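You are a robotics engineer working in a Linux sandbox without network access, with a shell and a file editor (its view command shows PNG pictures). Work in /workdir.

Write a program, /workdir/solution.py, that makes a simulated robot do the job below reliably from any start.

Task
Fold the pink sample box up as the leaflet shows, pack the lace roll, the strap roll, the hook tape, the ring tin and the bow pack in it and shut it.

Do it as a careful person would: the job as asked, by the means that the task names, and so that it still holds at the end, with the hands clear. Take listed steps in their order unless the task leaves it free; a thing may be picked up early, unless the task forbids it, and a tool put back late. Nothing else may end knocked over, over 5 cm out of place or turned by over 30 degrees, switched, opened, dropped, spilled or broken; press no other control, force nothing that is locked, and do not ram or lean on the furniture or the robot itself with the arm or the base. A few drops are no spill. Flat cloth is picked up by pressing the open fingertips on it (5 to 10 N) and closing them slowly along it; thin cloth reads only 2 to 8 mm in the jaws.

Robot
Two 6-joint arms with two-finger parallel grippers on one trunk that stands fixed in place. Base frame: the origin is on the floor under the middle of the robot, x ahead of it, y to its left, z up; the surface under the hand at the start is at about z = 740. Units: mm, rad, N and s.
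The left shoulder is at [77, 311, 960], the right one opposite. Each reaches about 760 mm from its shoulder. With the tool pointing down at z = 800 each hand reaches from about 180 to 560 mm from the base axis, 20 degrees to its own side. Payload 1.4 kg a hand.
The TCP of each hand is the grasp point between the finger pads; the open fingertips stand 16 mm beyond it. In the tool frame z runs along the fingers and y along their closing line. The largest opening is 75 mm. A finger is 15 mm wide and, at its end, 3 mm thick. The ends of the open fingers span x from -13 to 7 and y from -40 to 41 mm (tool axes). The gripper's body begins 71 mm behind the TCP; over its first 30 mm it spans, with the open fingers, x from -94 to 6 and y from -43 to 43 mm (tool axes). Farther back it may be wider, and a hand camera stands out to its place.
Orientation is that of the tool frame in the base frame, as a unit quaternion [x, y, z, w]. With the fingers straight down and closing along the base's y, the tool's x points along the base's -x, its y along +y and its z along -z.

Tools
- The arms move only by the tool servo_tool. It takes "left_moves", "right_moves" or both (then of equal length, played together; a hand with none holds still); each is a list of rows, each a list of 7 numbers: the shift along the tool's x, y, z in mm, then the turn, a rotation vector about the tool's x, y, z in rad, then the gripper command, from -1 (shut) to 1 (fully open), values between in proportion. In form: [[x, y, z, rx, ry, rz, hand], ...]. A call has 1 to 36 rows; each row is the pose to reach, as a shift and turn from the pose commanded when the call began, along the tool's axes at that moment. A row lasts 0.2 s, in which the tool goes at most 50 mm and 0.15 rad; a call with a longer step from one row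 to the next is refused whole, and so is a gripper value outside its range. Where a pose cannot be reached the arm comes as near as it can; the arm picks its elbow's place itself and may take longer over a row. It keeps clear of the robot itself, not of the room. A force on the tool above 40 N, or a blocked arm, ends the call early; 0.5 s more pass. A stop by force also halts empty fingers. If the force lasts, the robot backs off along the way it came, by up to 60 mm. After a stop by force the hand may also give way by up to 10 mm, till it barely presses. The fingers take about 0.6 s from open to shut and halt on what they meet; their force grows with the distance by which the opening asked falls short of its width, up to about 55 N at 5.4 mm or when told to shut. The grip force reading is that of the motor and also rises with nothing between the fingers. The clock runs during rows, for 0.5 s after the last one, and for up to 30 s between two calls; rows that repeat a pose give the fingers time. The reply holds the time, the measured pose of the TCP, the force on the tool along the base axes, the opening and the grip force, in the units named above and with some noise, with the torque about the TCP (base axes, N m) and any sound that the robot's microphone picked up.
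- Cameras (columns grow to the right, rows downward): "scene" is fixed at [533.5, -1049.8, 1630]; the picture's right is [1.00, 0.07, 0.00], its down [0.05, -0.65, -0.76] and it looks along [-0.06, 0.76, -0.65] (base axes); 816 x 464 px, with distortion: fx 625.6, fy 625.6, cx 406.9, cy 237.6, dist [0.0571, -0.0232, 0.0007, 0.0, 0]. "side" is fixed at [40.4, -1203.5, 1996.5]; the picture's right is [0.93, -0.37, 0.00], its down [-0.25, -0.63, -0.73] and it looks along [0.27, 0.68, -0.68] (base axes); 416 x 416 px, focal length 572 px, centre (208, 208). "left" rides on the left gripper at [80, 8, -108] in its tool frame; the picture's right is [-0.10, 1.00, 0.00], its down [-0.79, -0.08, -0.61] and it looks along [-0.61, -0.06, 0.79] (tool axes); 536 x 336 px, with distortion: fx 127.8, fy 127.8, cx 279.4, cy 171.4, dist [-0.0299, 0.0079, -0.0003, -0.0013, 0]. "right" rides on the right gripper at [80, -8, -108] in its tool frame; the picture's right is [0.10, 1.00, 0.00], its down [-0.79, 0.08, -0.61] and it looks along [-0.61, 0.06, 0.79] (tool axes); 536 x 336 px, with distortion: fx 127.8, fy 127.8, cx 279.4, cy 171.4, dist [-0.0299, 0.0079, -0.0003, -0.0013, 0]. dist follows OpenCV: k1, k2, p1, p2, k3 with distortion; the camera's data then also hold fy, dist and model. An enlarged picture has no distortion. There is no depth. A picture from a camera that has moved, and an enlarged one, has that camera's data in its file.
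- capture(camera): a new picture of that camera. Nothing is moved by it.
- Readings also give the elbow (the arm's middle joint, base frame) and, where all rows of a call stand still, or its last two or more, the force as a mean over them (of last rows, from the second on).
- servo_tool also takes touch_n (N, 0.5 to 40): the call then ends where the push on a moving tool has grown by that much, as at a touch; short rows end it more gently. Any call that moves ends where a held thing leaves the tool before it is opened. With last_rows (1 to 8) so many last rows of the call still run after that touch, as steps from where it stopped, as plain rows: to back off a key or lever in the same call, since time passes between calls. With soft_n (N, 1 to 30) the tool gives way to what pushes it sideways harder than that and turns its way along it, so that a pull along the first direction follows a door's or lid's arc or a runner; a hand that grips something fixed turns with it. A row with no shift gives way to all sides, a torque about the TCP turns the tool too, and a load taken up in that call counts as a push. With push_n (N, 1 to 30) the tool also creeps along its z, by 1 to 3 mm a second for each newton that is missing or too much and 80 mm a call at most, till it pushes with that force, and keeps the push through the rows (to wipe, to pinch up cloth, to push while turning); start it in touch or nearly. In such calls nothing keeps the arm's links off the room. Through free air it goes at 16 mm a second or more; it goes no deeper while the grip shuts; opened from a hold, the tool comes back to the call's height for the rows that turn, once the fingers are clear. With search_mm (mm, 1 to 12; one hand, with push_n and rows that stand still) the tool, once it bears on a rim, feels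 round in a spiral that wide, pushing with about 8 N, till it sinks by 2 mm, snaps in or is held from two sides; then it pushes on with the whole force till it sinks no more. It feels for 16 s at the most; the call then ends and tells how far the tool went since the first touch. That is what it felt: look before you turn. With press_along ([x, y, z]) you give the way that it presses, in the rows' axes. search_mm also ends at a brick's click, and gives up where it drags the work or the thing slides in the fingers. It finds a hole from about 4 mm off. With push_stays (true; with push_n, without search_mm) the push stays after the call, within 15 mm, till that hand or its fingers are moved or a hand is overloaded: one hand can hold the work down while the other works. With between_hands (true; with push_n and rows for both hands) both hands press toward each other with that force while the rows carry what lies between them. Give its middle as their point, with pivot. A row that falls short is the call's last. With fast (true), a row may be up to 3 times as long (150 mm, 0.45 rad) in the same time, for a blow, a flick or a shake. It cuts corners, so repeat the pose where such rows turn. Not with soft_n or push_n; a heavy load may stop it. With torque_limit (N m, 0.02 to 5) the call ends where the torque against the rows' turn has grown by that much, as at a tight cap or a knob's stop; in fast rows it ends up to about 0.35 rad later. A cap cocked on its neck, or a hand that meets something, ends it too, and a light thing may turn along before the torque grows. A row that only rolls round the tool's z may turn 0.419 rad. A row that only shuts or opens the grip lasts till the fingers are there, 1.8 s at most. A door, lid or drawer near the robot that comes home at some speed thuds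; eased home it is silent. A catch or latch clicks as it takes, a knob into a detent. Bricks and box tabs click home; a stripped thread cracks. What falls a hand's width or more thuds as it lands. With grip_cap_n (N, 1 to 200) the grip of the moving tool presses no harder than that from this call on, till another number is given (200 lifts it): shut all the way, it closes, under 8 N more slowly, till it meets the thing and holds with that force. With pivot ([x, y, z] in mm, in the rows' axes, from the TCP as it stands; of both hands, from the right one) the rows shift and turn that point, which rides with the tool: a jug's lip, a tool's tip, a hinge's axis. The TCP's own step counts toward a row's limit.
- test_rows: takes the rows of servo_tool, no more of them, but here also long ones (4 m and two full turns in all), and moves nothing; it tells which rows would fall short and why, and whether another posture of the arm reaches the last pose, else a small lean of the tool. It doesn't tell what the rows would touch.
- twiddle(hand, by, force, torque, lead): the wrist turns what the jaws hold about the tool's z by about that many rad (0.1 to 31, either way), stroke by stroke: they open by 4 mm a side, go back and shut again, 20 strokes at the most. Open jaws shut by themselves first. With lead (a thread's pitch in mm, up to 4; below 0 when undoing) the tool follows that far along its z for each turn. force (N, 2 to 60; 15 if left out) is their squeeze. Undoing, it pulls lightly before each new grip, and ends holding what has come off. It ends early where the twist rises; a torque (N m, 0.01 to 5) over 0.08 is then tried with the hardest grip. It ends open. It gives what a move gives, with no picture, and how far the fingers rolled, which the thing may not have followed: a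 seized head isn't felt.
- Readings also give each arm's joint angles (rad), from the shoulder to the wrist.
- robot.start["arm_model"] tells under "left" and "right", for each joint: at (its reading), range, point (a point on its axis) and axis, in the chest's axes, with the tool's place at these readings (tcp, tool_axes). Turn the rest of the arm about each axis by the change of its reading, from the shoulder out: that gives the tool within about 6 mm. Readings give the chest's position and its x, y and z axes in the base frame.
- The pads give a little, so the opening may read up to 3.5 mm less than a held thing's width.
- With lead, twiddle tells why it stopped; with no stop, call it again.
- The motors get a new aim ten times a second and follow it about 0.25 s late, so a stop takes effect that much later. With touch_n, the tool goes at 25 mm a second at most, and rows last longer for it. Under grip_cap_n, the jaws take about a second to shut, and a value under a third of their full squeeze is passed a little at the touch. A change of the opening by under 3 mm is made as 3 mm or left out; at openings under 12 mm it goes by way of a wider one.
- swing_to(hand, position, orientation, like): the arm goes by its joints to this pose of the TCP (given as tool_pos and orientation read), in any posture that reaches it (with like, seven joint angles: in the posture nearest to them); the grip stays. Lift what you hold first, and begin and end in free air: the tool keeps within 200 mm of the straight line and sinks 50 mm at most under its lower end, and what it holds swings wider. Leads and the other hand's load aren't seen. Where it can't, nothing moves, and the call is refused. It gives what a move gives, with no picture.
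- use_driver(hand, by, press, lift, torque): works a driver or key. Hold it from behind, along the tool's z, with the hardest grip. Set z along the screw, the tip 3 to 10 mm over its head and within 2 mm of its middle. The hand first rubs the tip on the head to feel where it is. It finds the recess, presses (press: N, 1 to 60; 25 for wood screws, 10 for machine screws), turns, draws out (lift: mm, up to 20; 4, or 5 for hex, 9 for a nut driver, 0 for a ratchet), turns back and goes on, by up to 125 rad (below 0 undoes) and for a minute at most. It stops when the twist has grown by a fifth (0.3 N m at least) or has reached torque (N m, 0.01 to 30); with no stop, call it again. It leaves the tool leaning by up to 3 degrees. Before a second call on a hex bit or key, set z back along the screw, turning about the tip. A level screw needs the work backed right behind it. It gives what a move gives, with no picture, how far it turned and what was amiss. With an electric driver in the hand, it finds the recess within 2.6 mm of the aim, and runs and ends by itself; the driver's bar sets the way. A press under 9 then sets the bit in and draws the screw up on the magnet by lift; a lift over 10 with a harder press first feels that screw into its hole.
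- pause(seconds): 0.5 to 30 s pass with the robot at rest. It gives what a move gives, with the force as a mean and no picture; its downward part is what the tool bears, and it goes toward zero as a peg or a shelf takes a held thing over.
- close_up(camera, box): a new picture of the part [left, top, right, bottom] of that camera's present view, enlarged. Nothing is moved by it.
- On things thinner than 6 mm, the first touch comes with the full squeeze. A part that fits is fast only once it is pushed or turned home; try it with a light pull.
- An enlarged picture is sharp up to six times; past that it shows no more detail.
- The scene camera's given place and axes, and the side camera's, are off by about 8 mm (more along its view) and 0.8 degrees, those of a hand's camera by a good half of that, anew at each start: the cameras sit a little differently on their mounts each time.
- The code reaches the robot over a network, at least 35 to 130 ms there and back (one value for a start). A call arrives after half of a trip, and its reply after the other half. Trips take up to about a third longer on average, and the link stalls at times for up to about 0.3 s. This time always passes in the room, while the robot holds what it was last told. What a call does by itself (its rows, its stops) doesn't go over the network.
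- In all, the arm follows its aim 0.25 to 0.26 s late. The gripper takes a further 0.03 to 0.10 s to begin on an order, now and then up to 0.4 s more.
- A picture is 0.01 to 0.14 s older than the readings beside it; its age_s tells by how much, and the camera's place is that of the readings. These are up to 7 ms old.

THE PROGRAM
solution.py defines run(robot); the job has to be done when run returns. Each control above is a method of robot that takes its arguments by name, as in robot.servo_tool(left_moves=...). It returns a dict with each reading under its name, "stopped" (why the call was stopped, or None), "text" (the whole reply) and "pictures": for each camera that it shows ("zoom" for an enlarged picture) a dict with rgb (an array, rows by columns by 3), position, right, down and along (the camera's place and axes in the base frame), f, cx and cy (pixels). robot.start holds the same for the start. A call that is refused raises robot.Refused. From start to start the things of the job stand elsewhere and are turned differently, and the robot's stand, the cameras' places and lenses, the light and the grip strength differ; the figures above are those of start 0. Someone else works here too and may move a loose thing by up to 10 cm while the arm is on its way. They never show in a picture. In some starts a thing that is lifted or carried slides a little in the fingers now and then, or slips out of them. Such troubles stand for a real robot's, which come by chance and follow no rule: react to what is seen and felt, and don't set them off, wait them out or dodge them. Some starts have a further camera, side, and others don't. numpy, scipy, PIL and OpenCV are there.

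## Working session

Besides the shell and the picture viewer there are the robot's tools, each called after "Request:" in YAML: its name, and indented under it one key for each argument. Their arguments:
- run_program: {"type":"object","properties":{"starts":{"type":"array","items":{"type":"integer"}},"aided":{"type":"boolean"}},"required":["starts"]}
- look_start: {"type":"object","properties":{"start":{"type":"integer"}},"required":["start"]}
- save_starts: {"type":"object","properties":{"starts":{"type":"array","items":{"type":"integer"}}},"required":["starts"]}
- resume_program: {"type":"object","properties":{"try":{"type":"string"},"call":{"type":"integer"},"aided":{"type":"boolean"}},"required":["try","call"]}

Start 0 reads:
time_s: 0.0
left_tool_pos: [335.9, 513.6, 951.6]
left_orientation: [0.0, 1.0, 0.007, 0.001]
left_ft_force: [0.0, 0.5, -0.9]
left_ft_torque: [0.0, -0.04, 0.02]
left_width: 75.0
left_finger_force: 0.1
left_joint angles: [-0.585, 0.431, 0.0, 1.412, 1.288, 1.581, -0.585]
left_elbow: [169.0, 371.9, 1200.1]
right_tool_pos: [336.4, -202.4, 951.4]
right_orientation: [0.0, 1.0, 0.0, -0.007]
right_ft_force: [-0.2, -0.6, -0.5]
right_ft_torque: [0.02, 0.02, -0.04]
right_width: 75.0
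right_finger_force: 0.1
right_joint angles: [0.295, 0.258, 0.0, 1.649, 1.248, 1.567, 0.295]
right_elbow: [143.1, -275.1, 1215.1]
chest position: [0.0, 0.2, 959.9]
chest axes: [[1.0, -0.0004, 0.0], [0.0004, 1.0, 0.0], [0.0, 0.0, 1.0]]
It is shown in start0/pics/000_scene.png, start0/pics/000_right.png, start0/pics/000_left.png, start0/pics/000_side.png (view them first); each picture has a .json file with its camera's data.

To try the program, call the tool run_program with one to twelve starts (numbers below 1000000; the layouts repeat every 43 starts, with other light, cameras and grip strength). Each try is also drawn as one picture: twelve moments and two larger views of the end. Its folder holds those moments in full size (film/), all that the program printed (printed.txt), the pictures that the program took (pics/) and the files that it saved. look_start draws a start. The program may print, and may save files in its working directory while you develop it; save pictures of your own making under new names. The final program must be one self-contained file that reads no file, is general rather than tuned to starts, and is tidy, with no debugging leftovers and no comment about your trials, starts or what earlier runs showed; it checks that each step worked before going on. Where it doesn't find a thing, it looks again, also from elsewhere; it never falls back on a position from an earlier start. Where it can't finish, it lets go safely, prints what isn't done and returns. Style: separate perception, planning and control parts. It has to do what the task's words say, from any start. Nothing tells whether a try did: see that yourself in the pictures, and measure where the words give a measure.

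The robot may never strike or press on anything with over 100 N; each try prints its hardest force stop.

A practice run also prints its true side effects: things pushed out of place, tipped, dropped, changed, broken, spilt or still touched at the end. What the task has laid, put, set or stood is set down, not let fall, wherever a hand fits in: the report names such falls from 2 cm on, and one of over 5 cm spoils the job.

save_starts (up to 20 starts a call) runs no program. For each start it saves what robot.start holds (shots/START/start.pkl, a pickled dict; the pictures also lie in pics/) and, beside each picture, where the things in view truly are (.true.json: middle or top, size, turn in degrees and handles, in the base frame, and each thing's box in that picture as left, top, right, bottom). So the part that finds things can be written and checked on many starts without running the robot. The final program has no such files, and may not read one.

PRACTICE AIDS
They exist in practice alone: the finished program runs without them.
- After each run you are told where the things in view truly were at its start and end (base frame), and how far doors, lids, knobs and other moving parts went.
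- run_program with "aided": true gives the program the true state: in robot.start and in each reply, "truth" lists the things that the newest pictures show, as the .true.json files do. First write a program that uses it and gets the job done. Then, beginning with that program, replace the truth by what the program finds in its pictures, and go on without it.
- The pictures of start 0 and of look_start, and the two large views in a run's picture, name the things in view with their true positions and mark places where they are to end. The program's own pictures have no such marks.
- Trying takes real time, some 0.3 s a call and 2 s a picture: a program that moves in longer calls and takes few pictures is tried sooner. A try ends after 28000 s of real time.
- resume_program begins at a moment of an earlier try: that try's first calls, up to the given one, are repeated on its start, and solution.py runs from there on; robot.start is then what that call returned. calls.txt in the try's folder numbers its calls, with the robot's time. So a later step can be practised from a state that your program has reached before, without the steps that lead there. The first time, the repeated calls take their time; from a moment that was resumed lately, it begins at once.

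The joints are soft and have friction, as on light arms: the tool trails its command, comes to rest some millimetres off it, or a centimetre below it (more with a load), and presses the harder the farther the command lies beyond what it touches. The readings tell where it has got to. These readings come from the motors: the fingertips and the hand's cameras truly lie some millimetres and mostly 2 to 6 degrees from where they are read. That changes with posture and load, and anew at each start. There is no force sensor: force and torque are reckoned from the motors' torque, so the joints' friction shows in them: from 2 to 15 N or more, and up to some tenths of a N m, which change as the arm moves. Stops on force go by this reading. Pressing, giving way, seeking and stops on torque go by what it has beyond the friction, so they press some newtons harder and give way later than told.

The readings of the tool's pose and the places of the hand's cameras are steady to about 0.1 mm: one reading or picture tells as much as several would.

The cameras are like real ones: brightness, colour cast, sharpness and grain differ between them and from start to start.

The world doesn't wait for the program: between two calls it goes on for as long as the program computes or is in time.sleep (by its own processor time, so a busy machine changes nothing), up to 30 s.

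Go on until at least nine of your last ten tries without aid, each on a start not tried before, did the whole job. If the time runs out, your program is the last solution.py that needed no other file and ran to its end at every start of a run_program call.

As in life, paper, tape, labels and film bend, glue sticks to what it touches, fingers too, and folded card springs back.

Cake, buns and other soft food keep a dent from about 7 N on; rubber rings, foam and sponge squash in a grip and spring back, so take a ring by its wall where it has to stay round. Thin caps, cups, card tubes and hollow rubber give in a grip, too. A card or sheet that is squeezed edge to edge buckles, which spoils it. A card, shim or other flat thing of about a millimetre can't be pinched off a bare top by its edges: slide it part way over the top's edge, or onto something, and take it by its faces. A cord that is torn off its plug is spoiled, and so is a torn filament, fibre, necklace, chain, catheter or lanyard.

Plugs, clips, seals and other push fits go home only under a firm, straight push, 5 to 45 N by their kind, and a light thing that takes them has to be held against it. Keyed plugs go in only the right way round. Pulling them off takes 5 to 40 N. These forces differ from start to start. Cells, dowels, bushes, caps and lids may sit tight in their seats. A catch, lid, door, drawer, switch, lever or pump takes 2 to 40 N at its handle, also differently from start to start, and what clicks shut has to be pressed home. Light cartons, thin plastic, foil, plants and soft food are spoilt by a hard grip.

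```bash
cd /workdir; ls -laR . | head -50; for f in start0/pics/*.json; do echo $f; cat $f; echo; done; nproc; free -g; python3 -c "import cv2, scipy, numpy; print(cv2.__version__, scipy.__version__, numpy.__version__)"; pip list 2>/dev/null
```

```text
.:
total 16
drwxr-xr-x  4 agent agent 4096 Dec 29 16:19 .
drwxr-xr-x 22 root  root  4096 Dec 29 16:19 ..
drwxr-xr-x  2 agent agent 4096 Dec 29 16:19 pics
drwxr-xr-x  3 agent agent 4096 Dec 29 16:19 start0

./pics:
total 8
drwxr-xr-x 2 agent agent 4096 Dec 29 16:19 .
drwxr-xr-x 4 agent agent 4096 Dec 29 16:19 ..

./start0:
total 12
drwxr-xr-x 3 agent agent 4096 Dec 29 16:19 .
drwxr-xr-x 4 agent agent 4096 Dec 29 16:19 ..
drwxr-xr-x 2 agent agent 4096 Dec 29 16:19 pics

./start0/pics:
total 1204
drwxr-xr-x 2 agent agent   4096 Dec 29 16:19 .
drwxr-xr-x 3 agent agent   4096 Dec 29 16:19 ..
-rw-r--r-- 1 agent agent    275 Jan  1  1970 000_left.json
-rw-r--r-- 1 agent agent 251513 Jan  1  1970 000_left.png
-rw-r--r-- 1 agent agent    274 Jan  1  1970 000_right.json
-rw-r--r-- 1 agent agent 256934 Jan  1  1970 000_right.png
-rw-r--r-- 1 agent agent    272 Jan  1  1970 000_scene.json
-rw-r--r-- 1 agent agent 450151 Jan  1  1970 000_scene.png
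-rw-r--r-- 1 agent agent    197 Jan  1  1970 000_side.json
-rw-r--r-- 1 agent agent 242775 Jan  1  1970 000_side.png
start0/pics/000_left.json
{"position": [257.5, 517.8, 1059.6], "right": [0.0985, 0.995, 0.0149], "down": [0.7853, -0.0869, 0.6131], "along": [0.6113, -0.0487, -0.7899], "f": 127.8, "cx": 279.4, "cy": 171.4, "fy": 127.8, "dist": [-0.0299, 0.0079, -0.0003, -0.0013, 0], "model": "radial", "age_s": 0.05}
start0/pics/000_right.json
{"position": [258.2, -211.3, 1060.9], "right": [-0.096, 0.9954, 0.0018], "down": [0.7956, 0.0757, 0.601], "along": [0.5981, 0.0591, -0.7992], "f": 127.8, "cx": 279.4, "cy": 171.4, "fy": 127.8, "dist": [-0.0299, 0.0079, -0.0003, -0.0013, 0], "model": "radial", "age_s": 0.04}
start0/pics/000_scene.json
{"position": [533.5, -1049.8, 1630.0], "right": [0.9973, 0.0729, 0.0], "down": [0.0471, -0.6454, -0.7624], "along": [-0.0555, 0.7603, -0.6472], "f": 625.6, "cx": 406.9, "cy": 237.6, "fy": 625.6, "dist": [0.0571, -0.0232, 0.0007, 0.0, 0], "model": "radial", "age_s": 0.032}
start0/pics/000_side.json
{"position": [40.4, -1203.5, 1996.5], "right": [0.9283, -0.3719, 0.0], "down": [-0.2542, -0.6344, -0.7301], "along": [0.2715, 0.6777, -0.6834], "f": 571.5, "cx": 208.0, "cy": 208.0, "age_s": 0.026}
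2
               total        used        free      shared  buff/cache   available
Mem:               3           0           3           0           0           3
Swap:              0           0           0
4.12.0 1.16.1 2.3.5
```

View /workdir/start0/pics/000_scene.png

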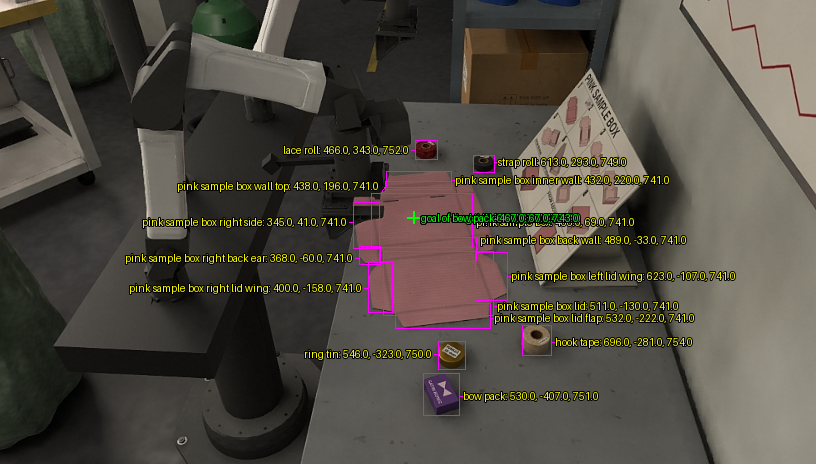

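View /workdir/start0/pics/000_right.png

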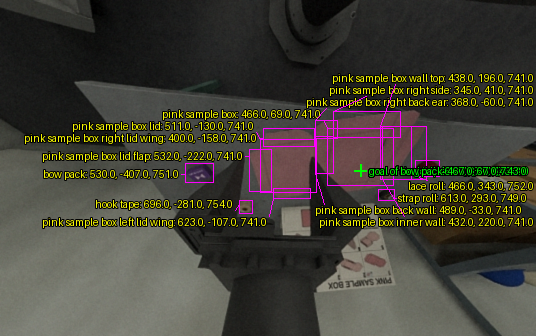

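View /workdir/start0/pics/000_left.png

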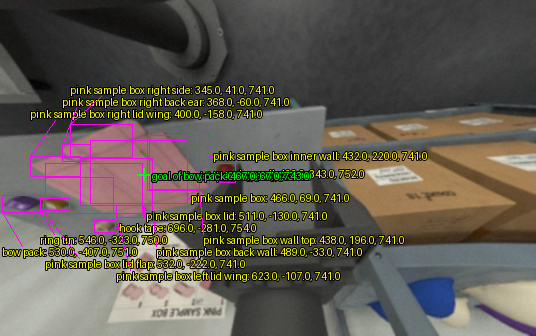

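View /workdir/start0/pics/000_side.png

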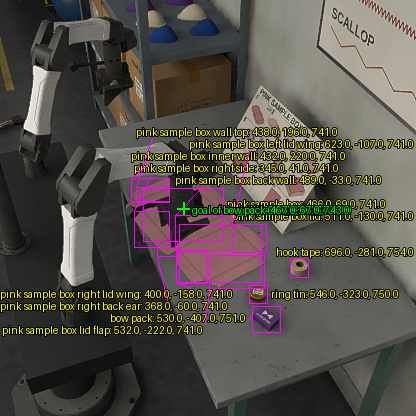

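Request:
save_starts:
  starts: [0,1,2,3,4,5,6,7,8,9,10,11,12,13,14,15,16,17,18,19]

```text
shots/0: start.pkl, pics/000_scene.true.json, pics/000_right.true.json, pics/000_left.true.json, pics/000_side.true.json
shots/1: start.pkl, pics/000_scene.true.json, pics/000_right.true.json, pics/000_left.true.json, pics/000_side.true.json
shots/2: start.pkl, pics/000_scene.true.json, pics/000_right.true.json, pics/000_left.true.json, pics/000_side.true.json
shots/3: start.pkl, pics/000_scene.true.json, pics/000_right.true.json, pics/000_left.true.json, pics/000_side.true.json
shots/4: start.pkl, pics/000_scene.true.json, pics/000_right.true.json, pics/000_left.true.json, pics/000_side.true.json
shots/5: start.pkl, pics/000_scene.true.json, pics/000_right.true.json, pics/000_left.true.json, pics/000_side.true.json
shots/6: start.pkl, pics/000_scene.true.json, pics/000_right.true.json, pics/000_left.true.json, pics/000_side.true.json
shots/7: start.pkl, pics/000_scene.true.json, pics/000_right.true.json, pics/000_left.true.json, pics/000_side.true.json
shots/8: start.pkl, pics/000_scene.true.json, pics/000_right.true.json, pics/000_left.true.json, pics/000_side.true.json
shots/9: start.pkl, pics/000_scene.true.json, pics/000_right.true.json, pics/000_left.true.json, pics/000_side.true.json
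shots/10: start.pkl, pics/000_scene.true.json, pics/000_right.true.json, pics/000_left.true.json, pics/000_side.true.json
shots/11: start.pkl, pics/000_scene.true.json, pics/000_right.true.json, pics/000_left.true.json, pics/000_side.true.json
shots/12: start.pkl, pics/000_scene.true.json, pics/000_right.true.json, pics/000_left.true.json, pics/000_side.true.json
shots/13: start.pkl, pics/000_scene.true.json, pics/000_right.true.json, pics/000_left.true.json, pics/000_side.true.json
shots/14: start.pkl, pics/000_scene.true.json, pics/000_right.true.json, pics/000_left.true.json, pics/000_side.true.json
shots/15: start.pkl, pics/000_scene.true.json, pics/000_right.true.json, pics/000_left.true.json, pics/000_side.true.json
shots/16: start.pkl, pics/000_scene.true.json, pics/000_right.true.json, pics/000_left.true.json, pics/000_side.true.json
shots/17: start.pkl, pics/000_scene.true.json, pics/000_right.true.json, pics/000_left.true.json, pics/000_side.true.json
shots/18: start.pkl, pics/000_scene.true.json, pics/000_right.true.json, pics/000_left.true.json, pics/000_side.true.json
shots/19: start.pkl, pics/000_scene.true.json, pics/000_right.true.json, pics/000_left.true.json, pics/000_side.true.json
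```

```bash
cd /workdir; cat > solution.py <<'E'
import numpy as np, pickle
def run(robot):
    s = robot.start
    print(s.keys())
    print({k:v for k,v in s.items() if k not in ('pictures',)})
    r = robot.close_up(camera='scene', box=[510,60,660,290])
    print(r['text'])
    r = robot.close_up(camera='scene', box=[520,70,650,180])
    r = robot.close_up(camera='scene', box=[510,160,650,280])
    r = robot.close_up(camera='scene', box=[340,160,520,340])
    r = robot.close_up(camera='right', box=[280,190,410,300])
    r = robot.close_up(camera='side', box=[230,80,330,210])
    print({k:v for k,v in r.items() if k not in ('pictures',)})
    print({k:{a:b for a,b in v.items() if a!='rgb'} for k,v in r['pictures'].items()})
E
```

```text
(no output)
```

Request:
run_program:
  starts: [0]
  aided: true

```text
start 0: the program ran to its end; ended at 0 s after 6 calls; force stops 0; side effects: none; picture: runs/002_start0/film.png
truly, at the start (base frame, mm): pink sample box middle [466.0, 69.0, 741.0], turned -167.0 degrees; lace roll middle [466.0, 343.0, 752.0], turned 137.0 degrees; pink sample box inside top [467.0, 67.0, 743.0], turned -167.0 degrees; strap roll middle [613.0, 293.0, 749.0], turned 169.0 degrees; hook tape middle [696.0, -281.0, 754.0], turned 41.0 degrees; ring tin middle [546.0, -323.0, 750.0], turned -33.0 degrees; bow pack middle [530.0, -407.0, 751.0], turned -65.0 degrees; pink sample box right lid wing middle [400.0, -158.0, 741.0], turned to 0.0 degrees (shut 90.0, open 0.0); pink sample box right back ear middle [368.0, -60.0, 741.0], turned to 0.0 degrees (shut 90.0, open 0.0); pink sample box lid middle [511.0, -130.0, 741.0], turned to 0.0 degrees (shut 90.0, open 0.0); pink sample box lid flap middle [532.0, -222.0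, 741.0], turned to 0.0 degrees (shut 90.0, open 0.0); pink sample box back wall middle [489.0, -33.0, 741.0], turned to -0.0 degrees (shut 90.0, open 0.0); pink sample box right side middle [345.0, 41.0, 741.0], turned to 0.0 degrees (shut 90.0, open 0.0); pink sample box inner wall middle [432.0, 220.0, 741.0], turned to 0.0 degrees (shut 90.0, open 0.0); pink sample box left lid wing middle [623.0, -107.0, 741.0], turned to 0.0 degrees (shut 90.0, open 0.0); pink sample box wall top middle [438.0, 196.0, 741.0], turned to -0.0 degrees (shut 90.0, open 0.0)
truly, at the end (base frame, mm): pink sample box middle [466.0, 69.0, 741.0], turned -167.0 degrees; lace roll middle [466.0, 343.0, 752.0], turned 137.0 degrees; pink sample box inside top [467.0, 67.0, 743.0], turned -167.0 degrees; strap roll middle [613.0, 293.0, 749.0], turned 169.0 degrees; hook tape middle [696.0, -281.0, 754.0], turned 41.0 degrees; ring tin middle [546.0, -323.0, 750.0], turned -33.0 degrees; bow pack middle [530.0, -407.0, 751.0], turned -65.0 degrees; pink sample box right lid wing middle [400.0, -158.0, 741.0], turned to 0.0 degrees (shut 90.0, open 0.0); pink sample box right back ear middle [368.0, -60.0, 741.0], turned to 0.0 degrees (shut 90.0, open 0.0); pink sample box lid middle [511.0, -130.0, 741.0], turned to 0.0 degrees (shut 90.0, open 0.0); pink sample box lid flap middle [532.0, -222.0, 741.0], turned to 0.0 degrees (shut 90.0, open 0.0); pink sample box back wall middle [489.0, -33.0, 741.0], turned to -0.0 degrees (shut 90.0, open 0.0); pink sample box right side middle [345.0, 41.0, 741.0], turned to 0.0 degrees (shut 90.0, open 0.0); pink sample box inner wall middle [432.0, 220.0, 741.0], turned to 0.0 degrees (shut 90.0, open 0.0); pink sample box left lid wing middle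 [623.0, -107.0, 741.0], turned to 0.0 degrees (shut 90.0, open 0.0); pink sample box wall top middle [438.0, 196.0, 741.0], turned to -0.0 degrees (shut 90.0, open 0.0)
truly, parts that move: pink sample box right lid wing turns from 90 (shut) to 0 (open) degrees: 0 at the start, 0 to 0 on the way, 0 at the end; pink sample box right back ear turns from 90 (shut) to 0 (open) degrees: 0 at the start, 0 to 0 on the way, 0 at the end; pink sample box lid turns from 90 (shut) to 0 (open) degrees: 0 at the start, 0 to 0 on the way, 0 at the end; pink sample box lid flap turns from 90 (shut) to 0 (open) degrees: 0 at the start, 0 to 0 on the way, 0 at the end; pink sample box back wall turns from 90 (shut) to 0 (open) degrees: -0 at the start, -0 to -0 on the way, -0 at the end; pink sample box right side turns from 90 (shut) to 0 (open) degrees: 0 at the start, 0 to 0 on the way, 0 at the end; pink sample box inner wall turns from 90 (shut) to 0 (open) degrees: 0 at the start, 0 to 0 on the way, 0 at the end; pink sample box left lid wing turns from 90 (shut) to 0 (open) degrees: 0 at the start, 0 to 0 on the way, 0 at the end
ize': [48.0, 48.0, 28.0], 'yaw': 41.0, 'tilt': 0, 'foot_top_z': [740.0, 768.0]}, {'name': 'ring tin', 'centre': [546.0, -323.0, 750.0], 'size': [47.0, 47.0, 20.0], 'yaw': -33.0, 'tilt': 0, 'foot_top_z': [740.0, 760.0]}, {'name': 'bow pack', 'centre': [530.0, -407.0, 751.0], 'size': [60.0, 40.0, 22.0], 'yaw': -65.0, 'tilt': 0, 'foot_top_z': [740.0, 762.0]}, {'name': 'pink sample box right lid wing', 'centre': [400.0, -158.0, 741.0], 'handles': [[391.0, -170.0, 741.0]], 'moves': 'turns', 'axis': [-0.22, 0.98, 0.0], 'pivot': [416.0, -151.0, 741.0], 'now': 0.0, 'shut_open': [90.0, 0.0]}, {'name': 'pink sample box right back ear', 'centre': [368.0, -60.0,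 741.0], 'handles': [[376.0, -77.0, 741.0]], 'moves': 'turns', 'axis': [-0.98, -0.22, 0.0], 'pivot': [362.0, -35.0, 741.0], 'now': 0.0, 'shut_open': [90.0, 0.0]}, {'name': 'pink sample box lid', 'centre': [511.0, -130.0, 741.0], 'moves': 'turns', 'axis': [-0.98, -0.22, 0.0], 'pivot': [494.0, -55.0, 741.0], 'now': 0.0, 'shut_open': [90.0, 0.0]}, {'name': 'pink sample box lid flap', 'centre': [532.0, -222.0, 741.0], 'handles': [[534.0, -232.0, 741.0]], 'moves': 'turns', 'axis': [-0.98, -0.22, 0.0], 'pivot': [528.0, -204.0, 741.0], 'now': 0.0, 'shut_open': [90.0, 0.0]}, {'name': 'pink sample box back wall', 'centre': [489.0, -33.0, 741.0], 'moves': 'turns', 'axis': [-0.98, -0.22, 0.0], 'pivot': [484.0, -11.0, 741.0], 'now': -0.0, 'shut_open': [90.0, 0.0]}, {'name': 'pink sample box right side', 'centre': [345.0, 41.0, 741.0], 'moves': 'turns', 'axis': [-0.22, 0.98, 0.0], 'pivot': [367.0, 46.0, 741.0], 'now': 0.0, 'shut_open': [90.0, 0.0]}, {'name': 'pink sample box inner wall', 'centre': [432.0, 220.0, 741.0], 'handles': [[429.0, 234.0, 741.0]], 'moves': 'turns', 'axis': [0.98, 0.22, 0.0], 'pivot': [437.0, 199.0, 741.0], 'now': 0.0, 'shut_open': [90.0, 0.0]}, {'name': 'pink sample box left lid wing', 'centre': [623.0, -107.0, 741.0], 'handles': [[637.0, -115.0, 741.0]], 'moves': 'turns', 'axis': [0.22, -0.98, 0.0], 'pivot': [606.0, -108.0, 741.0], 'now': 0.0, 'shut_open': [90.0, 0.0]}, {'name': 'pink sample box wall top', 'centre': [438.0, 196.0, 741.0], 'moves': 'turns', 'axis': [0.98, 0.22, 0.0], 'pivot': [438.0, 192.0, 741.0], 'now': -0.0, 'shut_open': [90.0, 0.0]}]}
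{'zoom': {'position': array([   40.4, -1203.5,  1996.5]), 'right': array([ 0.9283, -0.3719,  0.    ]), 'down': array([-0.2542, -0.6344, -0.7301]), 'along': array([ 0.2715,  0.6777, -0.6834]), 'f': 1828.7, 'cx': -22.4, 'cy': 409.6, 'age_s': 0.035}}
```

```bash
cd /workdir; ls -R runs | head -60; cat runs/002_start0/printed.txt | cut -c1-6000 | head -20; cat runs/002_start0/calls.txt; python3 -c "
import json
for c in ['scene','right','left','side']:
  print(c)
  d=json.load(open('shots/0/pics/000_%s.true.json'%c))
  for t in (d if isinstance(d,list) else d.items()): print('  ',t)
"
```

```text
runs:
002_start0

runs/002_start0:
calls.txt
film
film.png
pics
printed.txt
solution.py

runs/002_start0/film:
00_0s.png
01_0s.png
02_0s.png
03_0s.png
04_0s.png
05_0s.png
06_0s.png
07_0s.png
08_0s.png
09_0s.png
10_0s.png
11_0s.png

runs/002_start0/pics:
000_left.json
000_left.png
000_right.json
000_right.png
000_scene.json
000_scene.png
000_side.json
000_side.png
001_zoom.json
001_zoom.png
002_zoom.json
002_zoom.png
003_zoom.json
003_zoom.png
004_zoom.json
004_zoom.png
005_zoom.json
005_zoom.png
006_zoom.json
006_zoom.png
dict_keys(['stopped', 'text', 'time_s', 'left_tool_pos', 'left_orientation', 'left_ft_force', 'left_ft_torque', 'left_width', 'left_finger_force', 'left_joint angles', 'left_elbow', 'right_tool_pos', 'right_orientation', 'right_ft_force', 'right_ft_torque', 'right_width', 'right_finger_force', 'right_joint angles', 'right_elbow', 'chest position', 'chest axes', 'truth', 'pictures', 'arm_model'])
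{'stopped': None, 'text': 'time_s: 0.0\nleft_tool_pos: [335.9, 513.6, 951.6]\nleft_orientation: [0.0, 1.0, 0.007, 0.001]\nleft_ft_force: [0.0, 0.5, -0.9]\nleft_ft_torque: [0.0, -0.04, 0.02]\nleft_width: 75.0\nleft_finger_force: 0.1\nleft_joint angles: [-0.585, 0.431, 0.0, 1.412, 1.288, 1.581, -0.585]\nleft_elbow: [169.0, 371.9, 1200.1]\nright_tool_pos: [336.4, -202.4, 951.4]\nright_orientation: [0.0, 1.0, 0.0, -0.007]\nright_ft_force: [-0.2, -0.6, -0.5]\nright_ft_torque: [0.02, 0.02, -0.04]\nright_width: 75.0\nright_finger_force: 0.1\nright_joint angles: [0.295, 0.258, 0.0, 1.649, 1.248, 1.567, 0.295]\nright_elbow: [143.1, -275.1, 1215.1]\nchest position: [0.0, 0.2, 959.9]\nchest axes: [[1.0, -0.0004, 0.0], [0.0004, 1.0, 0.0], [0.0, 0.0, 1.0]]', 'time_s': 0.0, 'left_tool_pos': [335.9, 513.6, 951.6], 'left_orientation': [0.0, 1.0, 0.007, 0.001], 'left_ft_force': [0.0, 0.5, -0.9], 'left_ft_torque': [0.0, -0.04, 0.02], 'left_width': 75.0, 'left_finger_force': 0.1, 'left_joint angles': [-0.585, 0.431, 0.0, 1.412, 1.288, 1.581, -0.585], 'left_elbow': [169.0, 371.9, 1200.1], 'right_tool_pos': [336.4, -202.4, 951.4], 'right_orientation': [0.0, 1.0, 0.0, -0.007], 'right_ft_force': [-0.2, -0.6, -0.5], 'right_ft_torque': [0.02, 0.02, -0.04], 'right_width': 75.0, 'right_finger_force': 0.1, 'right_joint angles': [0.295, 0.258, 0.0, 1.649, 1.248, 1.567, 0.295], 'right_elbow': [143.1, -275.1, 1215.1], 'chest position': [0.0, 0.2, 959.9], 'chest axes': [[1.0, -0.0004, 0.0], [0.0004, 1.0, 0.0], [0.0, 0.0, 1.0]], 'truth': [{'name': 'pink sample box', 'centre': [466.0, 69.0, 741.0], 'size': [203.0, 163.0, 3.0], 'yaw': -167.0, 'tilt': 0, 'foot_top_z': [740.0, 743.0]}, {'name': 'lace roll', 'centre': [466.0, 343.0, 752.0], 'size': [54.0, 54.0, 24.0], 'yaw': 137.0, 'tilt': 0, 'foot_top_z': [740.0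, 764.0]}, {'name': 'pink sample box inside', 'top': [467.0, 67.0, 743.0], 'size': [176.0, 126.0], 'yaw': -167.0}, {'name': 'strap roll', 'centre': [613.0, 293.0, 749.0], 'size': [52.0, 52.0, 18.0], 'yaw': 169.0, 'tilt': 0, 'foot_top_z': [740.0, 758.0]}, {'name': 'hook tape', 'centre': [696.0, -281.0, 754.0], 'size': [48.0, 48.0, 28.0], 'yaw': 41.0, 'tilt': 0, 'foot_top_z': [740.0, 768.0]}, {'name': 'ring tin', 'centre': [546.0, -323.0, 750.0], 'size': [47.0, 47.0, 20.0], 'yaw': -33.0, 'tilt': 0, 'foot_top_z': [740.0, 760.0]}, {'name': 'bow pack', 'centre': [530.0, -407.0, 751.0], 'size': [60.0, 40.0, 22.0], 'yaw': -65.0, 'tilt': 0, 'foot_top_z': [740.0, 762.0]}, {'name': 'pink sample box right lid wing', 'centre': [400.0, -158.0, 741.0], 'handles': [[391.0, -170.0, 741.0]], 'moves': 'turns', 'axis': [-0.22, 0.98, 0.0], 'pivot': [416.0, -151.0, 741.0], 'now': 0.0, 'shut_open': [90.0, 0.0]}, {'name': 'pink sample box right back ear', 'centre': [368.0, -60.0, 741.0], 'handles': [[376.0, -77.0, 741.0]], 'moves': 'turns', 'axis': [-0.98, -0.22, 0.0], 'pivot': [362.0, -35.0, 741.0], 'now': 0.0, 'shut_open': [90.0, 0.0]}, {'name': 'pink sample box lid', 'centre': [511.0, -130.0, 741.0], 'moves': 'turns', 'axis': [-0.98, -0.22, 0.0], 'pivot': [494.0, -55.0, 741.0], 'now': 0.0, 'shut_open': [90.0, 0.0]}, {'name': 'pink sample box lid flap', 'centre': [532.0, -222.0, 741.0], 'handles': [[534.0, -232.0, 741.0]], 'moves': 'turns', 'axis': [-0.98, -0.22, 0.0], 'pivot': [528.0, -204.0, 741.0], 'now': 0.0, 'shut_open': [90.0, 0.0]}, {'name': 'pink sample box back wall', 'centre': [489.0, -33.0, 741.0], 'moves': 'turns', 'axis': [-0.98, -0.22, 0.0], 'pivot': [484.0, -11.0, 741.0], 'now': -0.0, 'shut_open': [90.0, 0.0]}, {'name': 'pink sample box right side', 'centre': [345.0, 41.0, 741.0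], 'moves': 'turns', 'axis': [-0.22, 0.98, 0.0], 'pivot': [367.0, 46.0, 741.0], 'now': 0.0, 'shut_open': [90.0, 0.0]}, {'name': 'pink sample box inner wall', 'centre': [432.0, 220.0, 741.0], 'handles': [[429.0, 234.0, 741.0]], 'moves': 'turns', 'axis': [0.98, 0.22, 0.0], 'pivot': [437.0, 199.0, 741.0], 'now': 0.0, 'shut_open': [90.0, 0.0]}, {'name': 'pink sample box left lid wing', 'centre': [623.0, -107.0, 741.0], 'handles': [[637.0, -115.0, 741.0]], 'moves': 'turns', 'axis': [0.22, -0.98, 0.0], 'pivot': [606.0, -108.0, 741.0], 'now': 0.0, 'shut_open': [90.0, 0.0]}, {'name': 'pink sample box wall top', 'centre': [438.0, 196.0, 741.0], 'moves': 'turns', 'axis': [0.98, 0.22, 0.0], 'pivot': [438.0, 192.0, 741.0], 'now': -0.0, 'shut_open': [90.0, 0.0]}], 'arm_model': {'left': {'at': [-0.58434, 0.43057, 0.0, 1.41267, 1.28875, 1.58144, -0.58434], 'range': [[-2.58309, 3.01942], [-1.53589, 2.05949], [0.0, 0.0], [0.03491, 3.05433], [-1.53589, 1.53589], [0.03491, 3.10669], [-2.05949, 2.05949]], 'point': [[60.0, 300.0, -40.9], [76.7, 311.0, 0.0], [76.7, 311.0, 0.0], [168.6, 371.8, 239.9], [378.9, 510.9, 231.8], [412.4, 533.1, 158.2], [379.5, 511.8, 122.5]], 'axis': [[0.0, 0.0, -1.0], [-0.5517, 0.834, 0.0], [0.0, 0.0, 0.0], [-0.5517, 0.834, 0.0], [-0.5517, 0.834, 0.0], [0.834, 0.5517, 0.0096], [-0.0022, -0.0141, 0.9999]], 'slides': [False, False, False, False, False, False, False], 'tcp': [335.8, 513.7, -8.6], 'tool_axes': [[-1.0, -0.0001, -0.0022], [-0.0001, 0.9999, 0.0141], [0.0022, 0.0141, -0.9999]]}, 'right': {'at': [0.29409, 0.25796, 0.0, 1.64951, 1.24774, 1.56643, 0.29444], 'range': [[-2.58309, 3.01942], [-1.53589, 2.05949], [0.0, 0.0], [0.03491, 3.05433], [-1.53589, 1.53589], [0.03491, 3.10669], [-2.05949, 2.05949]], 'point': [[60.0, -300.0, -40.9], [79.1, -294.2, 0.0], [79.1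, -294.2, 0.0], [143.6, -274.7, 255.3], [383.9, -201.9, 230.9], [420.7, -190.7, 156.4], [382.4, -202.2, 121.7]], 'axis': [[0.0, 0.0, 1.0], [-0.2899, 0.9571, 0.0], [0.0, 0.0, 0.0], [-0.2899, 0.9571, 0.0], [-0.2899, 0.9571, 0.0], [-0.957, -0.2899, 0.0137], [-0.0144, 0.0001, -0.9999]], 'slides': [False, False, False, False, False, False, False], 'tcp': [336.5, -202.1, -8.7], 'tool_axes': [[-0.9999, 0.0004, 0.0144], [0.0004, 1.0, 0.0001], [-0.0144, 0.0001, -0.9999]]}}}
2.00 times; it has an f, cx and cy of its own
{'stopped': None, 'text': '3.20 times; it has an f, cx and cy of its own', '3.20 times; it has an f, cx and cy of its own': '', 'truth': [{'name': 'pink sample box', 'centre': [466.0, 69.0, 741.0], 'size': [203.0, 163.0, 3.0], 'yaw': -167.0, 'tilt': 0, 'foot_top_z': [740.0, 743.0]}, {'name': 'lace roll', 'centre': [466.0, 343.0, 752.0], 'size': [54.0, 54.0, 24.0], 'yaw': 137.0, 'tilt': 0, 'foot_top_z': [740.0, 764.0]}, {'name': 'pink sample box inside', 'top': [467.0, 67.0, 743.0], 'size': [176.0, 126.0], 'yaw': -167.0}, {'name': 'strap roll', 'centre': [613.0, 293.0, 749.0], 'size': [52.0, 52.0, 18.0], 'yaw': 169.0, 'tilt': 0, 'foot_top_z': [740.0, 758.0]}, {'name': 'hook tape', 'centre': [696.0, -281.0, 754.0], 'size': [48.0, 48.0, 28.0], 'yaw': 41.0, 'tilt': 0, 'foot_top_z': [740.0, 768.0]}, {'name': 'ring tin', 'centre': [546.0, -323.0, 750.0], 'size': [47.0, 47.0, 20.0], 'yaw': -33.0, 'tilt': 0, 'foot_top_z': [740.0, 760.0]}, {'name': 'bow pack', 'centre': [530.0, -407.0, 751.0], 'size': [60.0, 40.0, 22.0], 'yaw': -65.0, 'tilt': 0, 'foot_top_z': [740.0, 762.0]}, {'name': 'pink sample box right lid wing', 'centre': [400.0, -158.0, 741.0], 'handles': [[391.0, -170.0, 741.0]], 'moves': 'turns', 'axis': [-0.22, 0.98, 0.0], 'pivot': [416.0, -151.0, 741.0], 'now': 0.0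, 'shut_open': [90.0, 0.0]}, {'name': 'pink sample box right back ear', 'centre': [368.0, -60.0, 741.0], 'handles': [[376.0, -77.0, 741.0]], 'moves': 'turns', 'axis': [-0.98, -0.22, 0.0], 'pivot': [362.0, -35.0, 741.0], 'now': 0.0, 'shut_open': [90.0, 0.0]}, {'name': 'pink sample box lid', 'centre': [511.0, -130.0, 741.0], 'moves': 'turns', 'axis': [-0.98, -0.22, 0.0], 'pivot': [494.0, -55.0, 741.0], 'now': 0.0, 'shut_open': [90.0, 0.0]}, {'name': 'pink sample box lid flap', 'centre': [532.0, -222.0, 741.0], 'handles': [[534.0, -232.0, 741.0]], 'moves': 'turns', 'axis': [-0.98, -0.22, 0.0], 'pivot': [528.0, -204.0, 741.0], 'now': 0.0, 'shut_open': [90.0, 0.0]}, {'name': 'pink sample box back wall', 'centre': [489.0, -33.0, 741.0], 'moves': 'turns', 'axis': [-0.98, -0.22, 0.0], 'pivot': [484.0, -11.0, 741.0], 'now': -0.0, 'shut_open': [90.0, 0.0]}, {'name': 'pink sample box right side', 'centre': [345.0, 41.0, 741.0], 'moves': 'turns', 'axis': [-0.22, 0.98, 0.0], 'pivot': [367.0, 46.0, 741.0], 'now': 0.0, 'shut_open': [90.0, 0.0]}, {'name': 'pink sample box inner wall', 'centre': [432.0, 220.0, 741.0], 'handles': [[429.0, 234.0, 741.0]], 'moves': 'turns', 'axis': [0.98, 0.22, 0.0], 'pivot': [437.0, 199.0, 741.0], 'now': 0.0, 'shut_open': [90.0, 0.0]}, {'name': 'pink sample box left lid wing', 'centre': [623.0, -107.0, 741.0], 'handles': [[637.0, -115.0, 741.0]], 'moves': 'turns', 'axis': [0.22, -0.98, 0.0], 'pivot': [606.0, -108.0, 741.0], 'now': 0.0, 'shut_open': [90.0, 0.0]}, {'name': 'pink sample box wall top', 'centre': [438.0, 196.0, 741.0], 'moves': 'turns', 'axis': [0.98, 0.22, 0.0], 'pivot': [438.0, 192.0, 741.0], 'now': -0.0, 'shut_open': [90.0, 0.0]}]}
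{'zoom': {'position': array([   40.4, -1203.5,  1996.5]), 'right': array([ 0.9283, -0.3719,  0.    ]), 'down': array([-0.2542, -0.6344, -0.7301]), 'along': array([ 0.2715,  0.6777, -0.6834]), 'f': 1828.7, 'cx': -22.4, 'cy': 409.6, 'age_s': 0.035}}
1 0.1 s close_up
2 0.1 s close_up
3 0.2 s close_up
4 0.2 s close_up
5 0.3 s close_up
6 0.3 s close_up
scene
   ('time_s', 0.0)
   ('things', [{'name': 'pink sample box', 'centre': [466.0, 69.0, 741.0], 'size': [203.0, 163.0, 3.0], 'yaw': -167.0, 'tilt': 0, 'foot_top_z': [740.0, 743.0], 'box': [371, 193, 472, 247]}, {'name': 'lace roll', 'centre': [466.0, 343.0, 752.0], 'size': [54.0, 54.0, 24.0], 'yaw': 137.0, 'tilt': 0, 'foot_top_z': [740.0, 764.0], 'box': [415, 140, 437, 159]}, {'name': 'pink sample box inside', 'top': [467.0, 67.0, 743.0], 'size': [176.0, 126.0], 'yaw': -167.0}, {'name': 'strap roll', 'centre': [613.0, 293.0, 749.0], 'size': [52.0, 52.0, 18.0], 'yaw': 169.0, 'tilt': 0, 'foot_top_z': [740.0, 758.0], 'box': [473, 155, 494, 172]}, {'name': 'hook tape', 'centre': [696.0, -281.0, 754.0], 'size': [48.0, 48.0, 28.0], 'yaw': 41.0, 'tilt': 0, 'foot_top_z': [740.0, 768.0], 'box': [522, 325, 551, 355]}, {'name': 'ring tin', 'centre': [546.0, -323.0, 750.0], 'size': [47.0, 47.0, 20.0], 'yaw': -33.0, 'tilt': 0, 'foot_top_z': [740.0, 760.0], 'box': [438, 341, 465, 369]}, {'name': 'bow pack', 'centre': [530.0, -407.0, 751.0], 'size': [60.0, 40.0, 22.0], 'yaw': -65.0, 'tilt': 0, 'foot_top_z': [740.0, 762.0], 'box': [423, 373, 459, 415]}, {'name': 'pink sample box right lid wing', 'centre': [400.0, -158.0, 741.0], 'handles': [[391.0, -170.0, 741.0]], 'moves': 'turns', 'axis': [-0.22, 0.98, 0.0], 'pivot': [416.0, -151.0, 741.0], 'now': 0.0, 'shut_open': [90.0, 0.0], 'box': [368, 262, 392, 312]}, {'name': 'pink sample box right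 back ear', 'centre': [368.0, -60.0, 741.0], 'handles': [[376.0, -77.0, 741.0]], 'moves': 'turns', 'axis': [-0.98, -0.22, 0.0], 'pivot': [362.0, -35.0, 741.0], 'now': 0.0, 'shut_open': [90.0, 0.0], 'box': [359, 246, 380, 264]}, {'name': 'pink sample box lid', 'centre': [511.0, -130.0, 741.0], 'moves': 'turns', 'axis': [-0.98, -0.22, 0.0], 'pivot': [494.0, -55.0, 741.0], 'now': 0.0, 'shut_open': [90.0, 0.0], 'box': [383, 251, 493, 315]}, {'name': 'pink sample box lid flap', 'centre': [532.0, -222.0, 741.0], 'handles': [[534.0, -232.0, 741.0]], 'moves': 'turns', 'axis': [-0.98, -0.22, 0.0], 'pivot': [528.0, -204.0, 741.0], 'now': 0.0, 'shut_open': [90.0, 0.0], 'box': [395, 303, 490, 328]}, {'name': 'pink sample box back wall', 'centre': [489.0, -33.0, 741.0], 'moves': 'turns', 'axis': [-0.98, -0.22, 0.0], 'pivot': [484.0, -11.0, 741.0], 'now': -0.0, 'shut_open': [90.0, 0.0], 'box': [379, 237, 476, 261]}, {'name': 'pink sample box right side', 'centre': [345.0, 41.0, 741.0], 'moves': 'turns', 'axis': [-0.22, 0.98, 0.0], 'pivot': [367.0, 46.0, 741.0], 'now': 0.0, 'shut_open': [90.0, 0.0], 'box': [353, 202, 379, 248]}, {'name': 'pink sample box inner wall', 'centre': [432.0, 220.0, 741.0], 'handles': [[429.0, 234.0, 741.0]], 'moves': 'turns', 'axis': [0.98, 0.22, 0.0], 'pivot': [437.0, 199.0, 741.0], 'now': 0.0, 'shut_open': [90.0, 0.0], 'box': [386, 171, 451, 187]}, {'name': 'pink sample box left lid wing', 'centre': [623.0, -107.0, 741.0], 'handles': [[637.0, -115.0, 741.0]], 'moves': 'turns', 'axis': [0.22, -0.98, 0.0], 'pivot': [606.0, -108.0, 741.0], 'now': 0.0, 'shut_open': [90.0, 0.0], 'box': [475, 252, 507, 300]}, {'name': 'pink sample box wall top', 'centre': [438.0, 196.0, 741.0], 'moves': 'turns', 'axis': [0.98, 0.22, 0.0], 'pivot': [438.0, 192.0, 741.0], 'now': -0.0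, 'shut_open': [90.0, 0.0], 'box': [385, 181, 451, 189]}])
right
   ('time_s', 0.0)
   ('things', [{'name': 'pink sample box', 'centre': [466.0, 69.0, 741.0], 'size': [203.0, 163.0, 3.0], 'yaw': -167.0, 'tilt': 0, 'foot_top_z': [740.0, 743.0], 'box': [327, 128, 393, 185]}, {'name': 'lace roll', 'centre': [466.0, 343.0, 752.0], 'size': [54.0, 54.0, 24.0], 'yaw': 137.0, 'tilt': 0, 'foot_top_z': [740.0, 764.0], 'box': [415, 160, 439, 176]}, {'name': 'pink sample box inside', 'top': [467.0, 67.0, 743.0], 'size': [176.0, 126.0], 'yaw': -167.0}, {'name': 'strap roll', 'centre': [613.0, 293.0, 749.0], 'size': [52.0, 52.0, 18.0], 'yaw': 169.0, 'tilt': 0, 'foot_top_z': [740.0, 758.0], 'box': [378, 189, 394, 200]}, {'name': 'hook tape', 'centre': [696.0, -281.0, 754.0], 'size': [48.0, 48.0, 28.0], 'yaw': 41.0, 'tilt': 0, 'foot_top_z': [740.0, 768.0], 'box': [239, 200, 252, 213]}, {'name': 'ring tin', 'centre': [546.0, -323.0, 750.0], 'size': [47.0, 47.0, 20.0], 'yaw': -33.0, 'tilt': 0, 'foot_top_z': [740.0, 760.0]}, {'name': 'bow pack', 'centre': [530.0, -407.0, 751.0], 'size': [60.0, 40.0, 22.0], 'yaw': -65.0, 'tilt': 0, 'foot_top_z': [740.0, 762.0], 'box': [185, 163, 213, 182]}, {'name': 'pink sample box right lid wing', 'centre': [400.0, -158.0, 741.0], 'handles': [[391.0, -170.0, 741.0]], 'moves': 'turns', 'axis': [-0.22, 0.98, 0.0], 'pivot': [416.0, -151.0, 741.0], 'now': 0.0, 'shut_open': [90.0, 0.0], 'box': [263, 128, 314, 146]}, {'name': 'pink sample box right back ear', 'centre': [368.0, -60.0, 741.0], 'handles': [[376.0, -77.0, 741.0]], 'moves': 'turns', 'axis': [-0.98, -0.22, 0.0], 'pivot': [362.0, -35.0, 741.0], 'now': 0.0, 'shut_open': [90.0, 0.0], 'box': [315, 120, 337, 138]}, {'name': 'pink sample box lid', 'centre': [511.0, -130.0, 741.0], 'moves': 'turns', 'axis':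 [-0.98, -0.22, 0.0], 'pivot': [494.0, -55.0, 741.0], 'now': 0.0, 'shut_open': [90.0, 0.0], 'box': [260, 139, 316, 192]}, {'name': 'pink sample box lid flap', 'centre': [532.0, -222.0, 741.0], 'handles': [[534.0, -232.0, 741.0]], 'moves': 'turns', 'axis': [-0.98, -0.22, 0.0], 'pivot': [528.0, -204.0, 741.0], 'now': 0.0, 'shut_open': [90.0, 0.0], 'box': [249, 149, 271, 191]}, {'name': 'pink sample box back wall', 'centre': [489.0, -33.0, 741.0], 'moves': 'turns', 'axis': [-0.98, -0.22, 0.0], 'pivot': [484.0, -11.0, 741.0], 'now': -0.0, 'shut_open': [90.0, 0.0], 'box': [315, 136, 333, 173]}, {'name': 'pink sample box right side', 'centre': [345.0, 41.0, 741.0], 'moves': 'turns', 'axis': [-0.22, 0.98, 0.0], 'pivot': [367.0, 46.0, 741.0], 'now': 0.0, 'shut_open': [90.0, 0.0], 'box': [333, 111, 400, 137]}, {'name': 'pink sample box inner wall', 'centre': [432.0, 220.0, 741.0], 'handles': [[429.0, 234.0, 741.0]], 'moves': 'turns', 'axis': [0.98, 0.22, 0.0], 'pivot': [437.0, 199.0, 741.0], 'now': 0.0, 'shut_open': [90.0, 0.0], 'box': [382, 126, 426, 179]}, {'name': 'pink sample box left lid wing', 'centre': [623.0, -107.0, 741.0], 'handles': [[637.0, -115.0, 741.0]], 'moves': 'turns', 'axis': [0.22, -0.98, 0.0], 'pivot': [606.0, -108.0, 741.0], 'now': 0.0, 'shut_open': [90.0, 0.0], 'box': [273, 188, 310, 198]}, {'name': 'pink sample box wall top', 'centre': [438.0, 196.0, 741.0], 'moves': 'turns', 'axis': [0.98, 0.22, 0.0], 'pivot': [438.0, 192.0, 741.0], 'now': -0.0, 'shut_open': [90.0, 0.0], 'box': [380, 126, 411, 179]}])
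left
   ('time_s', 0.0)
   ('things', [{'name': 'pink sample box', 'centre': [466.0, 69.0, 741.0], 'size': [203.0, 163.0, 3.0], 'yaw': -167.0, 'tilt': 0, 'foot_top_z': [740.0, 743.0], 'box': [90, 140, 187, 203]}, {'name': 'lace roll', 'centre': [466.0, 343.0, 752.0], 'size': [54.0, 54.0, 24.0], 'yaw': 137.0, 'tilt': 0, 'foot_top_z': [740.0, 764.0], 'box': [215, 163, 235, 182]}, {'name': 'pink sample box inside', 'top': [467.0, 67.0, 743.0], 'size': [176.0, 126.0], 'yaw': -167.0}, {'name': 'strap roll', 'centre': [613.0, 293.0, 749.0], 'size': [52.0, 52.0, 18.0], 'yaw': 169.0, 'tilt': 0, 'foot_top_z': [740.0, 758.0]}, {'name': 'hook tape', 'centre': [696.0, -281.0, 754.0], 'size': [48.0, 48.0, 28.0], 'yaw': 41.0, 'tilt': 0, 'foot_top_z': [740.0, 768.0], 'box': [94, 220, 115, 232]}, {'name': 'ring tin', 'centre': [546.0, -323.0, 750.0], 'size': [47.0, 47.0, 20.0], 'yaw': -33.0, 'tilt': 0, 'foot_top_z': [740.0, 760.0], 'box': [40, 198, 69, 210]}, {'name': 'bow pack', 'centre': [530.0, -407.0, 751.0], 'size': [60.0, 40.0, 22.0], 'yaw': -65.0, 'tilt': 0, 'foot_top_z': [740.0, 762.0], 'box': [2, 195, 43, 212]}, {'name': 'pink sample box right lid wing', 'centre': [400.0, -158.0, 741.0], 'handles': [[391.0, -170.0, 741.0]], 'moves': 'turns', 'axis': [-0.22, 0.98, 0.0], 'pivot': [416.0, -151.0, 741.0], 'now': 0.0, 'shut_open': [90.0, 0.0], 'box': [30, 156, 80, 176]}, {'name': 'pink sample box right back ear', 'centre': [368.0, -60.0, 741.0], 'handles': [[376.0, -77.0, 741.0]], 'moves': 'turns', 'axis': [-0.98, -0.22, 0.0], 'pivot': [362.0, -35.0, 741.0], 'now': 0.0, 'shut_open': [90.0, 0.0], 'box': [62, 144, 90, 161]}, {'name': 'pink sample box lid', 'centre': [511.0, -130.0, 741.0], 'moves': 'turns', 'axis': [-0.98, -0.22, 0.0], 'pivot': [494.0, -55.0, 741.0], 'now': 0.0, 'shut_open':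 [90.0, 0.0], 'box': [45, 163, 142, 213]}, {'name': 'pink sample box lid flap', 'centre': [532.0, -222.0, 741.0], 'handles': [[534.0, -232.0, 741.0]], 'moves': 'turns', 'axis': [-0.98, -0.22, 0.0], 'pivot': [528.0, -204.0, 741.0], 'now': 0.0, 'shut_open': [90.0, 0.0], 'box': [45, 177, 113, 213]}, {'name': 'pink sample box back wall', 'centre': [489.0, -33.0, 741.0], 'moves': 'turns', 'axis': [-0.98, -0.22, 0.0], 'pivot': [484.0, -11.0, 741.0], 'now': -0.0, 'shut_open': [90.0, 0.0], 'box': [80, 158, 152, 205]}, {'name': 'pink sample box right side', 'centre': [345.0, 41.0, 741.0], 'moves': 'turns', 'axis': [-0.22, 0.98, 0.0], 'pivot': [367.0, 46.0, 741.0], 'now': 0.0, 'shut_open': [90.0, 0.0], 'box': [70, 124, 132, 157]}, {'name': 'pink sample box inner wall', 'centre': [432.0, 220.0, 741.0], 'handles': [[429.0, 234.0, 741.0]], 'moves': 'turns', 'axis': [0.98, 0.22, 0.0], 'pivot': [437.0, 199.0, 741.0], 'now': 0.0, 'shut_open': [90.0, 0.0], 'box': [149, 131, 209, 189]}, {'name': 'pink sample box left lid wing', 'centre': [623.0, -107.0, 741.0], 'handles': [[637.0, -115.0, 741.0]], 'moves': 'turns', 'axis': [0.22, -0.98, 0.0], 'pivot': [606.0, -108.0, 741.0], 'now': 0.0, 'shut_open': [90.0, 0.0], 'box': [116, 205, 144, 217]}, {'name': 'pink sample box wall top', 'centre': [438.0, 196.0, 741.0], 'moves': 'turns', 'axis': [0.98, 0.22, 0.0], 'pivot': [438.0, 192.0, 741.0], 'now': -0.0, 'shut_open': [90.0, 0.0], 'box': [147, 135, 199, 190]}])
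side
   ('time_s', 0.0)
   ('things', [{'name': 'pink sample box', 'centre': [466.0, 69.0, 741.0], 'size': [203.0, 163.0, 3.0], 'yaw': -167.0, 'tilt': 0, 'foot_top_z': [740.0, 743.0], 'box': [143, 188, 223, 241]}, {'name': 'lace roll', 'centre': [466.0, 343.0, 752.0], 'size': [54.0, 54.0, 24.0], 'yaw': 137.0, 'tilt': 0, 'foot_top_z': [740.0, 764.0]}, {'name': 'pink sample box inside', 'top': [467.0, 67.0, 743.0], 'size': [176.0, 126.0], 'yaw': -167.0}, {'name': 'strap roll', 'centre': [613.0, 293.0, 749.0], 'size': [52.0, 52.0, 18.0], 'yaw': 169.0, 'tilt': 0, 'foot_top_z': [740.0, 758.0]}, {'name': 'hook tape', 'centre': [696.0, -281.0, 754.0], 'size': [48.0, 48.0, 28.0], 'yaw': 41.0, 'tilt': 0, 'foot_top_z': [740.0, 768.0], 'box': [290, 258, 308, 277]}, {'name': 'ring tin', 'centre': [546.0, -323.0, 750.0], 'size': [47.0, 47.0, 20.0], 'yaw': -33.0, 'tilt': 0, 'foot_top_z': [740.0, 760.0], 'box': [249, 285, 267, 303]}, {'name': 'bow pack', 'centre': [530.0, -407.0, 751.0], 'size': [60.0, 40.0, 22.0], 'yaw': -65.0, 'tilt': 0, 'foot_top_z': [740.0, 762.0], 'box': [252, 306, 280, 332]}, {'name': 'pink sample box right lid wing', 'centre': [400.0, -158.0, 741.0], 'handles': [[391.0, -170.0, 741.0]], 'moves': 'turns', 'axis': [-0.22, 0.98, 0.0], 'pivot': [416.0, -151.0, 741.0], 'now': 0.0, 'shut_open': [90.0, 0.0], 'box': [176, 251, 206, 283]}, {'name': 'pink sample box right back ear', 'centre': [368.0, -60.0, 741.0], 'handles': [[376.0, -77.0, 741.0]], 'moves': 'turns', 'axis': [-0.98, -0.22, 0.0], 'pivot': [362.0, -35.0, 741.0], 'now': 0.0, 'shut_open': [90.0, 0.0], 'box': [157, 241, 177, 256]}, {'name': 'pink sample box lid', 'centre': [511.0, -130.0, 741.0], 'moves': 'turns', 'axis': [-0.98, -0.22, 0.0], 'pivot': [494.0, -55.0, 741.0], 'now': 0.0, 'shut_open': [90.0, 0.0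], 'box': [179, 224, 261, 282]}, {'name': 'pink sample box lid flap', 'centre': [532.0, -222.0, 741.0], 'handles': [[534.0, -232.0, 741.0]], 'moves': 'turns', 'axis': [-0.98, -0.22, 0.0], 'pivot': [528.0, -204.0, 741.0], 'now': 0.0, 'shut_open': [90.0, 0.0], 'box': [209, 255, 264, 288]}, {'name': 'pink sample box back wall', 'centre': [489.0, -33.0, 741.0], 'moves': 'turns', 'axis': [-0.98, -0.22, 0.0], 'pivot': [484.0, -11.0, 741.0], 'now': -0.0, 'shut_open': [90.0, 0.0], 'box': [175, 215, 232, 250]}, {'name': 'pink sample box right side', 'centre': [345.0, 41.0, 741.0], 'moves': 'turns', 'axis': [-0.22, 0.98, 0.0], 'pivot': [367.0, 46.0, 741.0], 'now': 0.0, 'shut_open': [90.0, 0.0], 'box': [134, 211, 169, 247]}, {'name': 'pink sample box inner wall', 'centre': [432.0, 220.0, 741.0], 'handles': [[429.0, 234.0, 741.0]], 'moves': 'turns', 'axis': [0.98, 0.22, 0.0], 'pivot': [437.0, 199.0, 741.0], 'now': 0.0, 'shut_open': [90.0, 0.0], 'box': [131, 178, 169, 201]}, {'name': 'pink sample box left lid wing', 'centre': [623.0, -107.0, 741.0], 'handles': [[637.0, -115.0, 741.0]], 'moves': 'turns', 'axis': [0.22, -0.98, 0.0], 'pivot': [606.0, -108.0, 741.0], 'now': 0.0, 'shut_open': [90.0, 0.0], 'box': [232, 224, 266, 252]}, {'name': 'pink sample box wall top', 'centre': [438.0, 196.0, 741.0], 'moves': 'turns', 'axis': [0.98, 0.22, 0.0], 'pivot': [438.0, 192.0, 741.0], 'now': -0.0, 'shut_open': [90.0, 0.0], 'box': [136, 187, 169, 202]}])
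```

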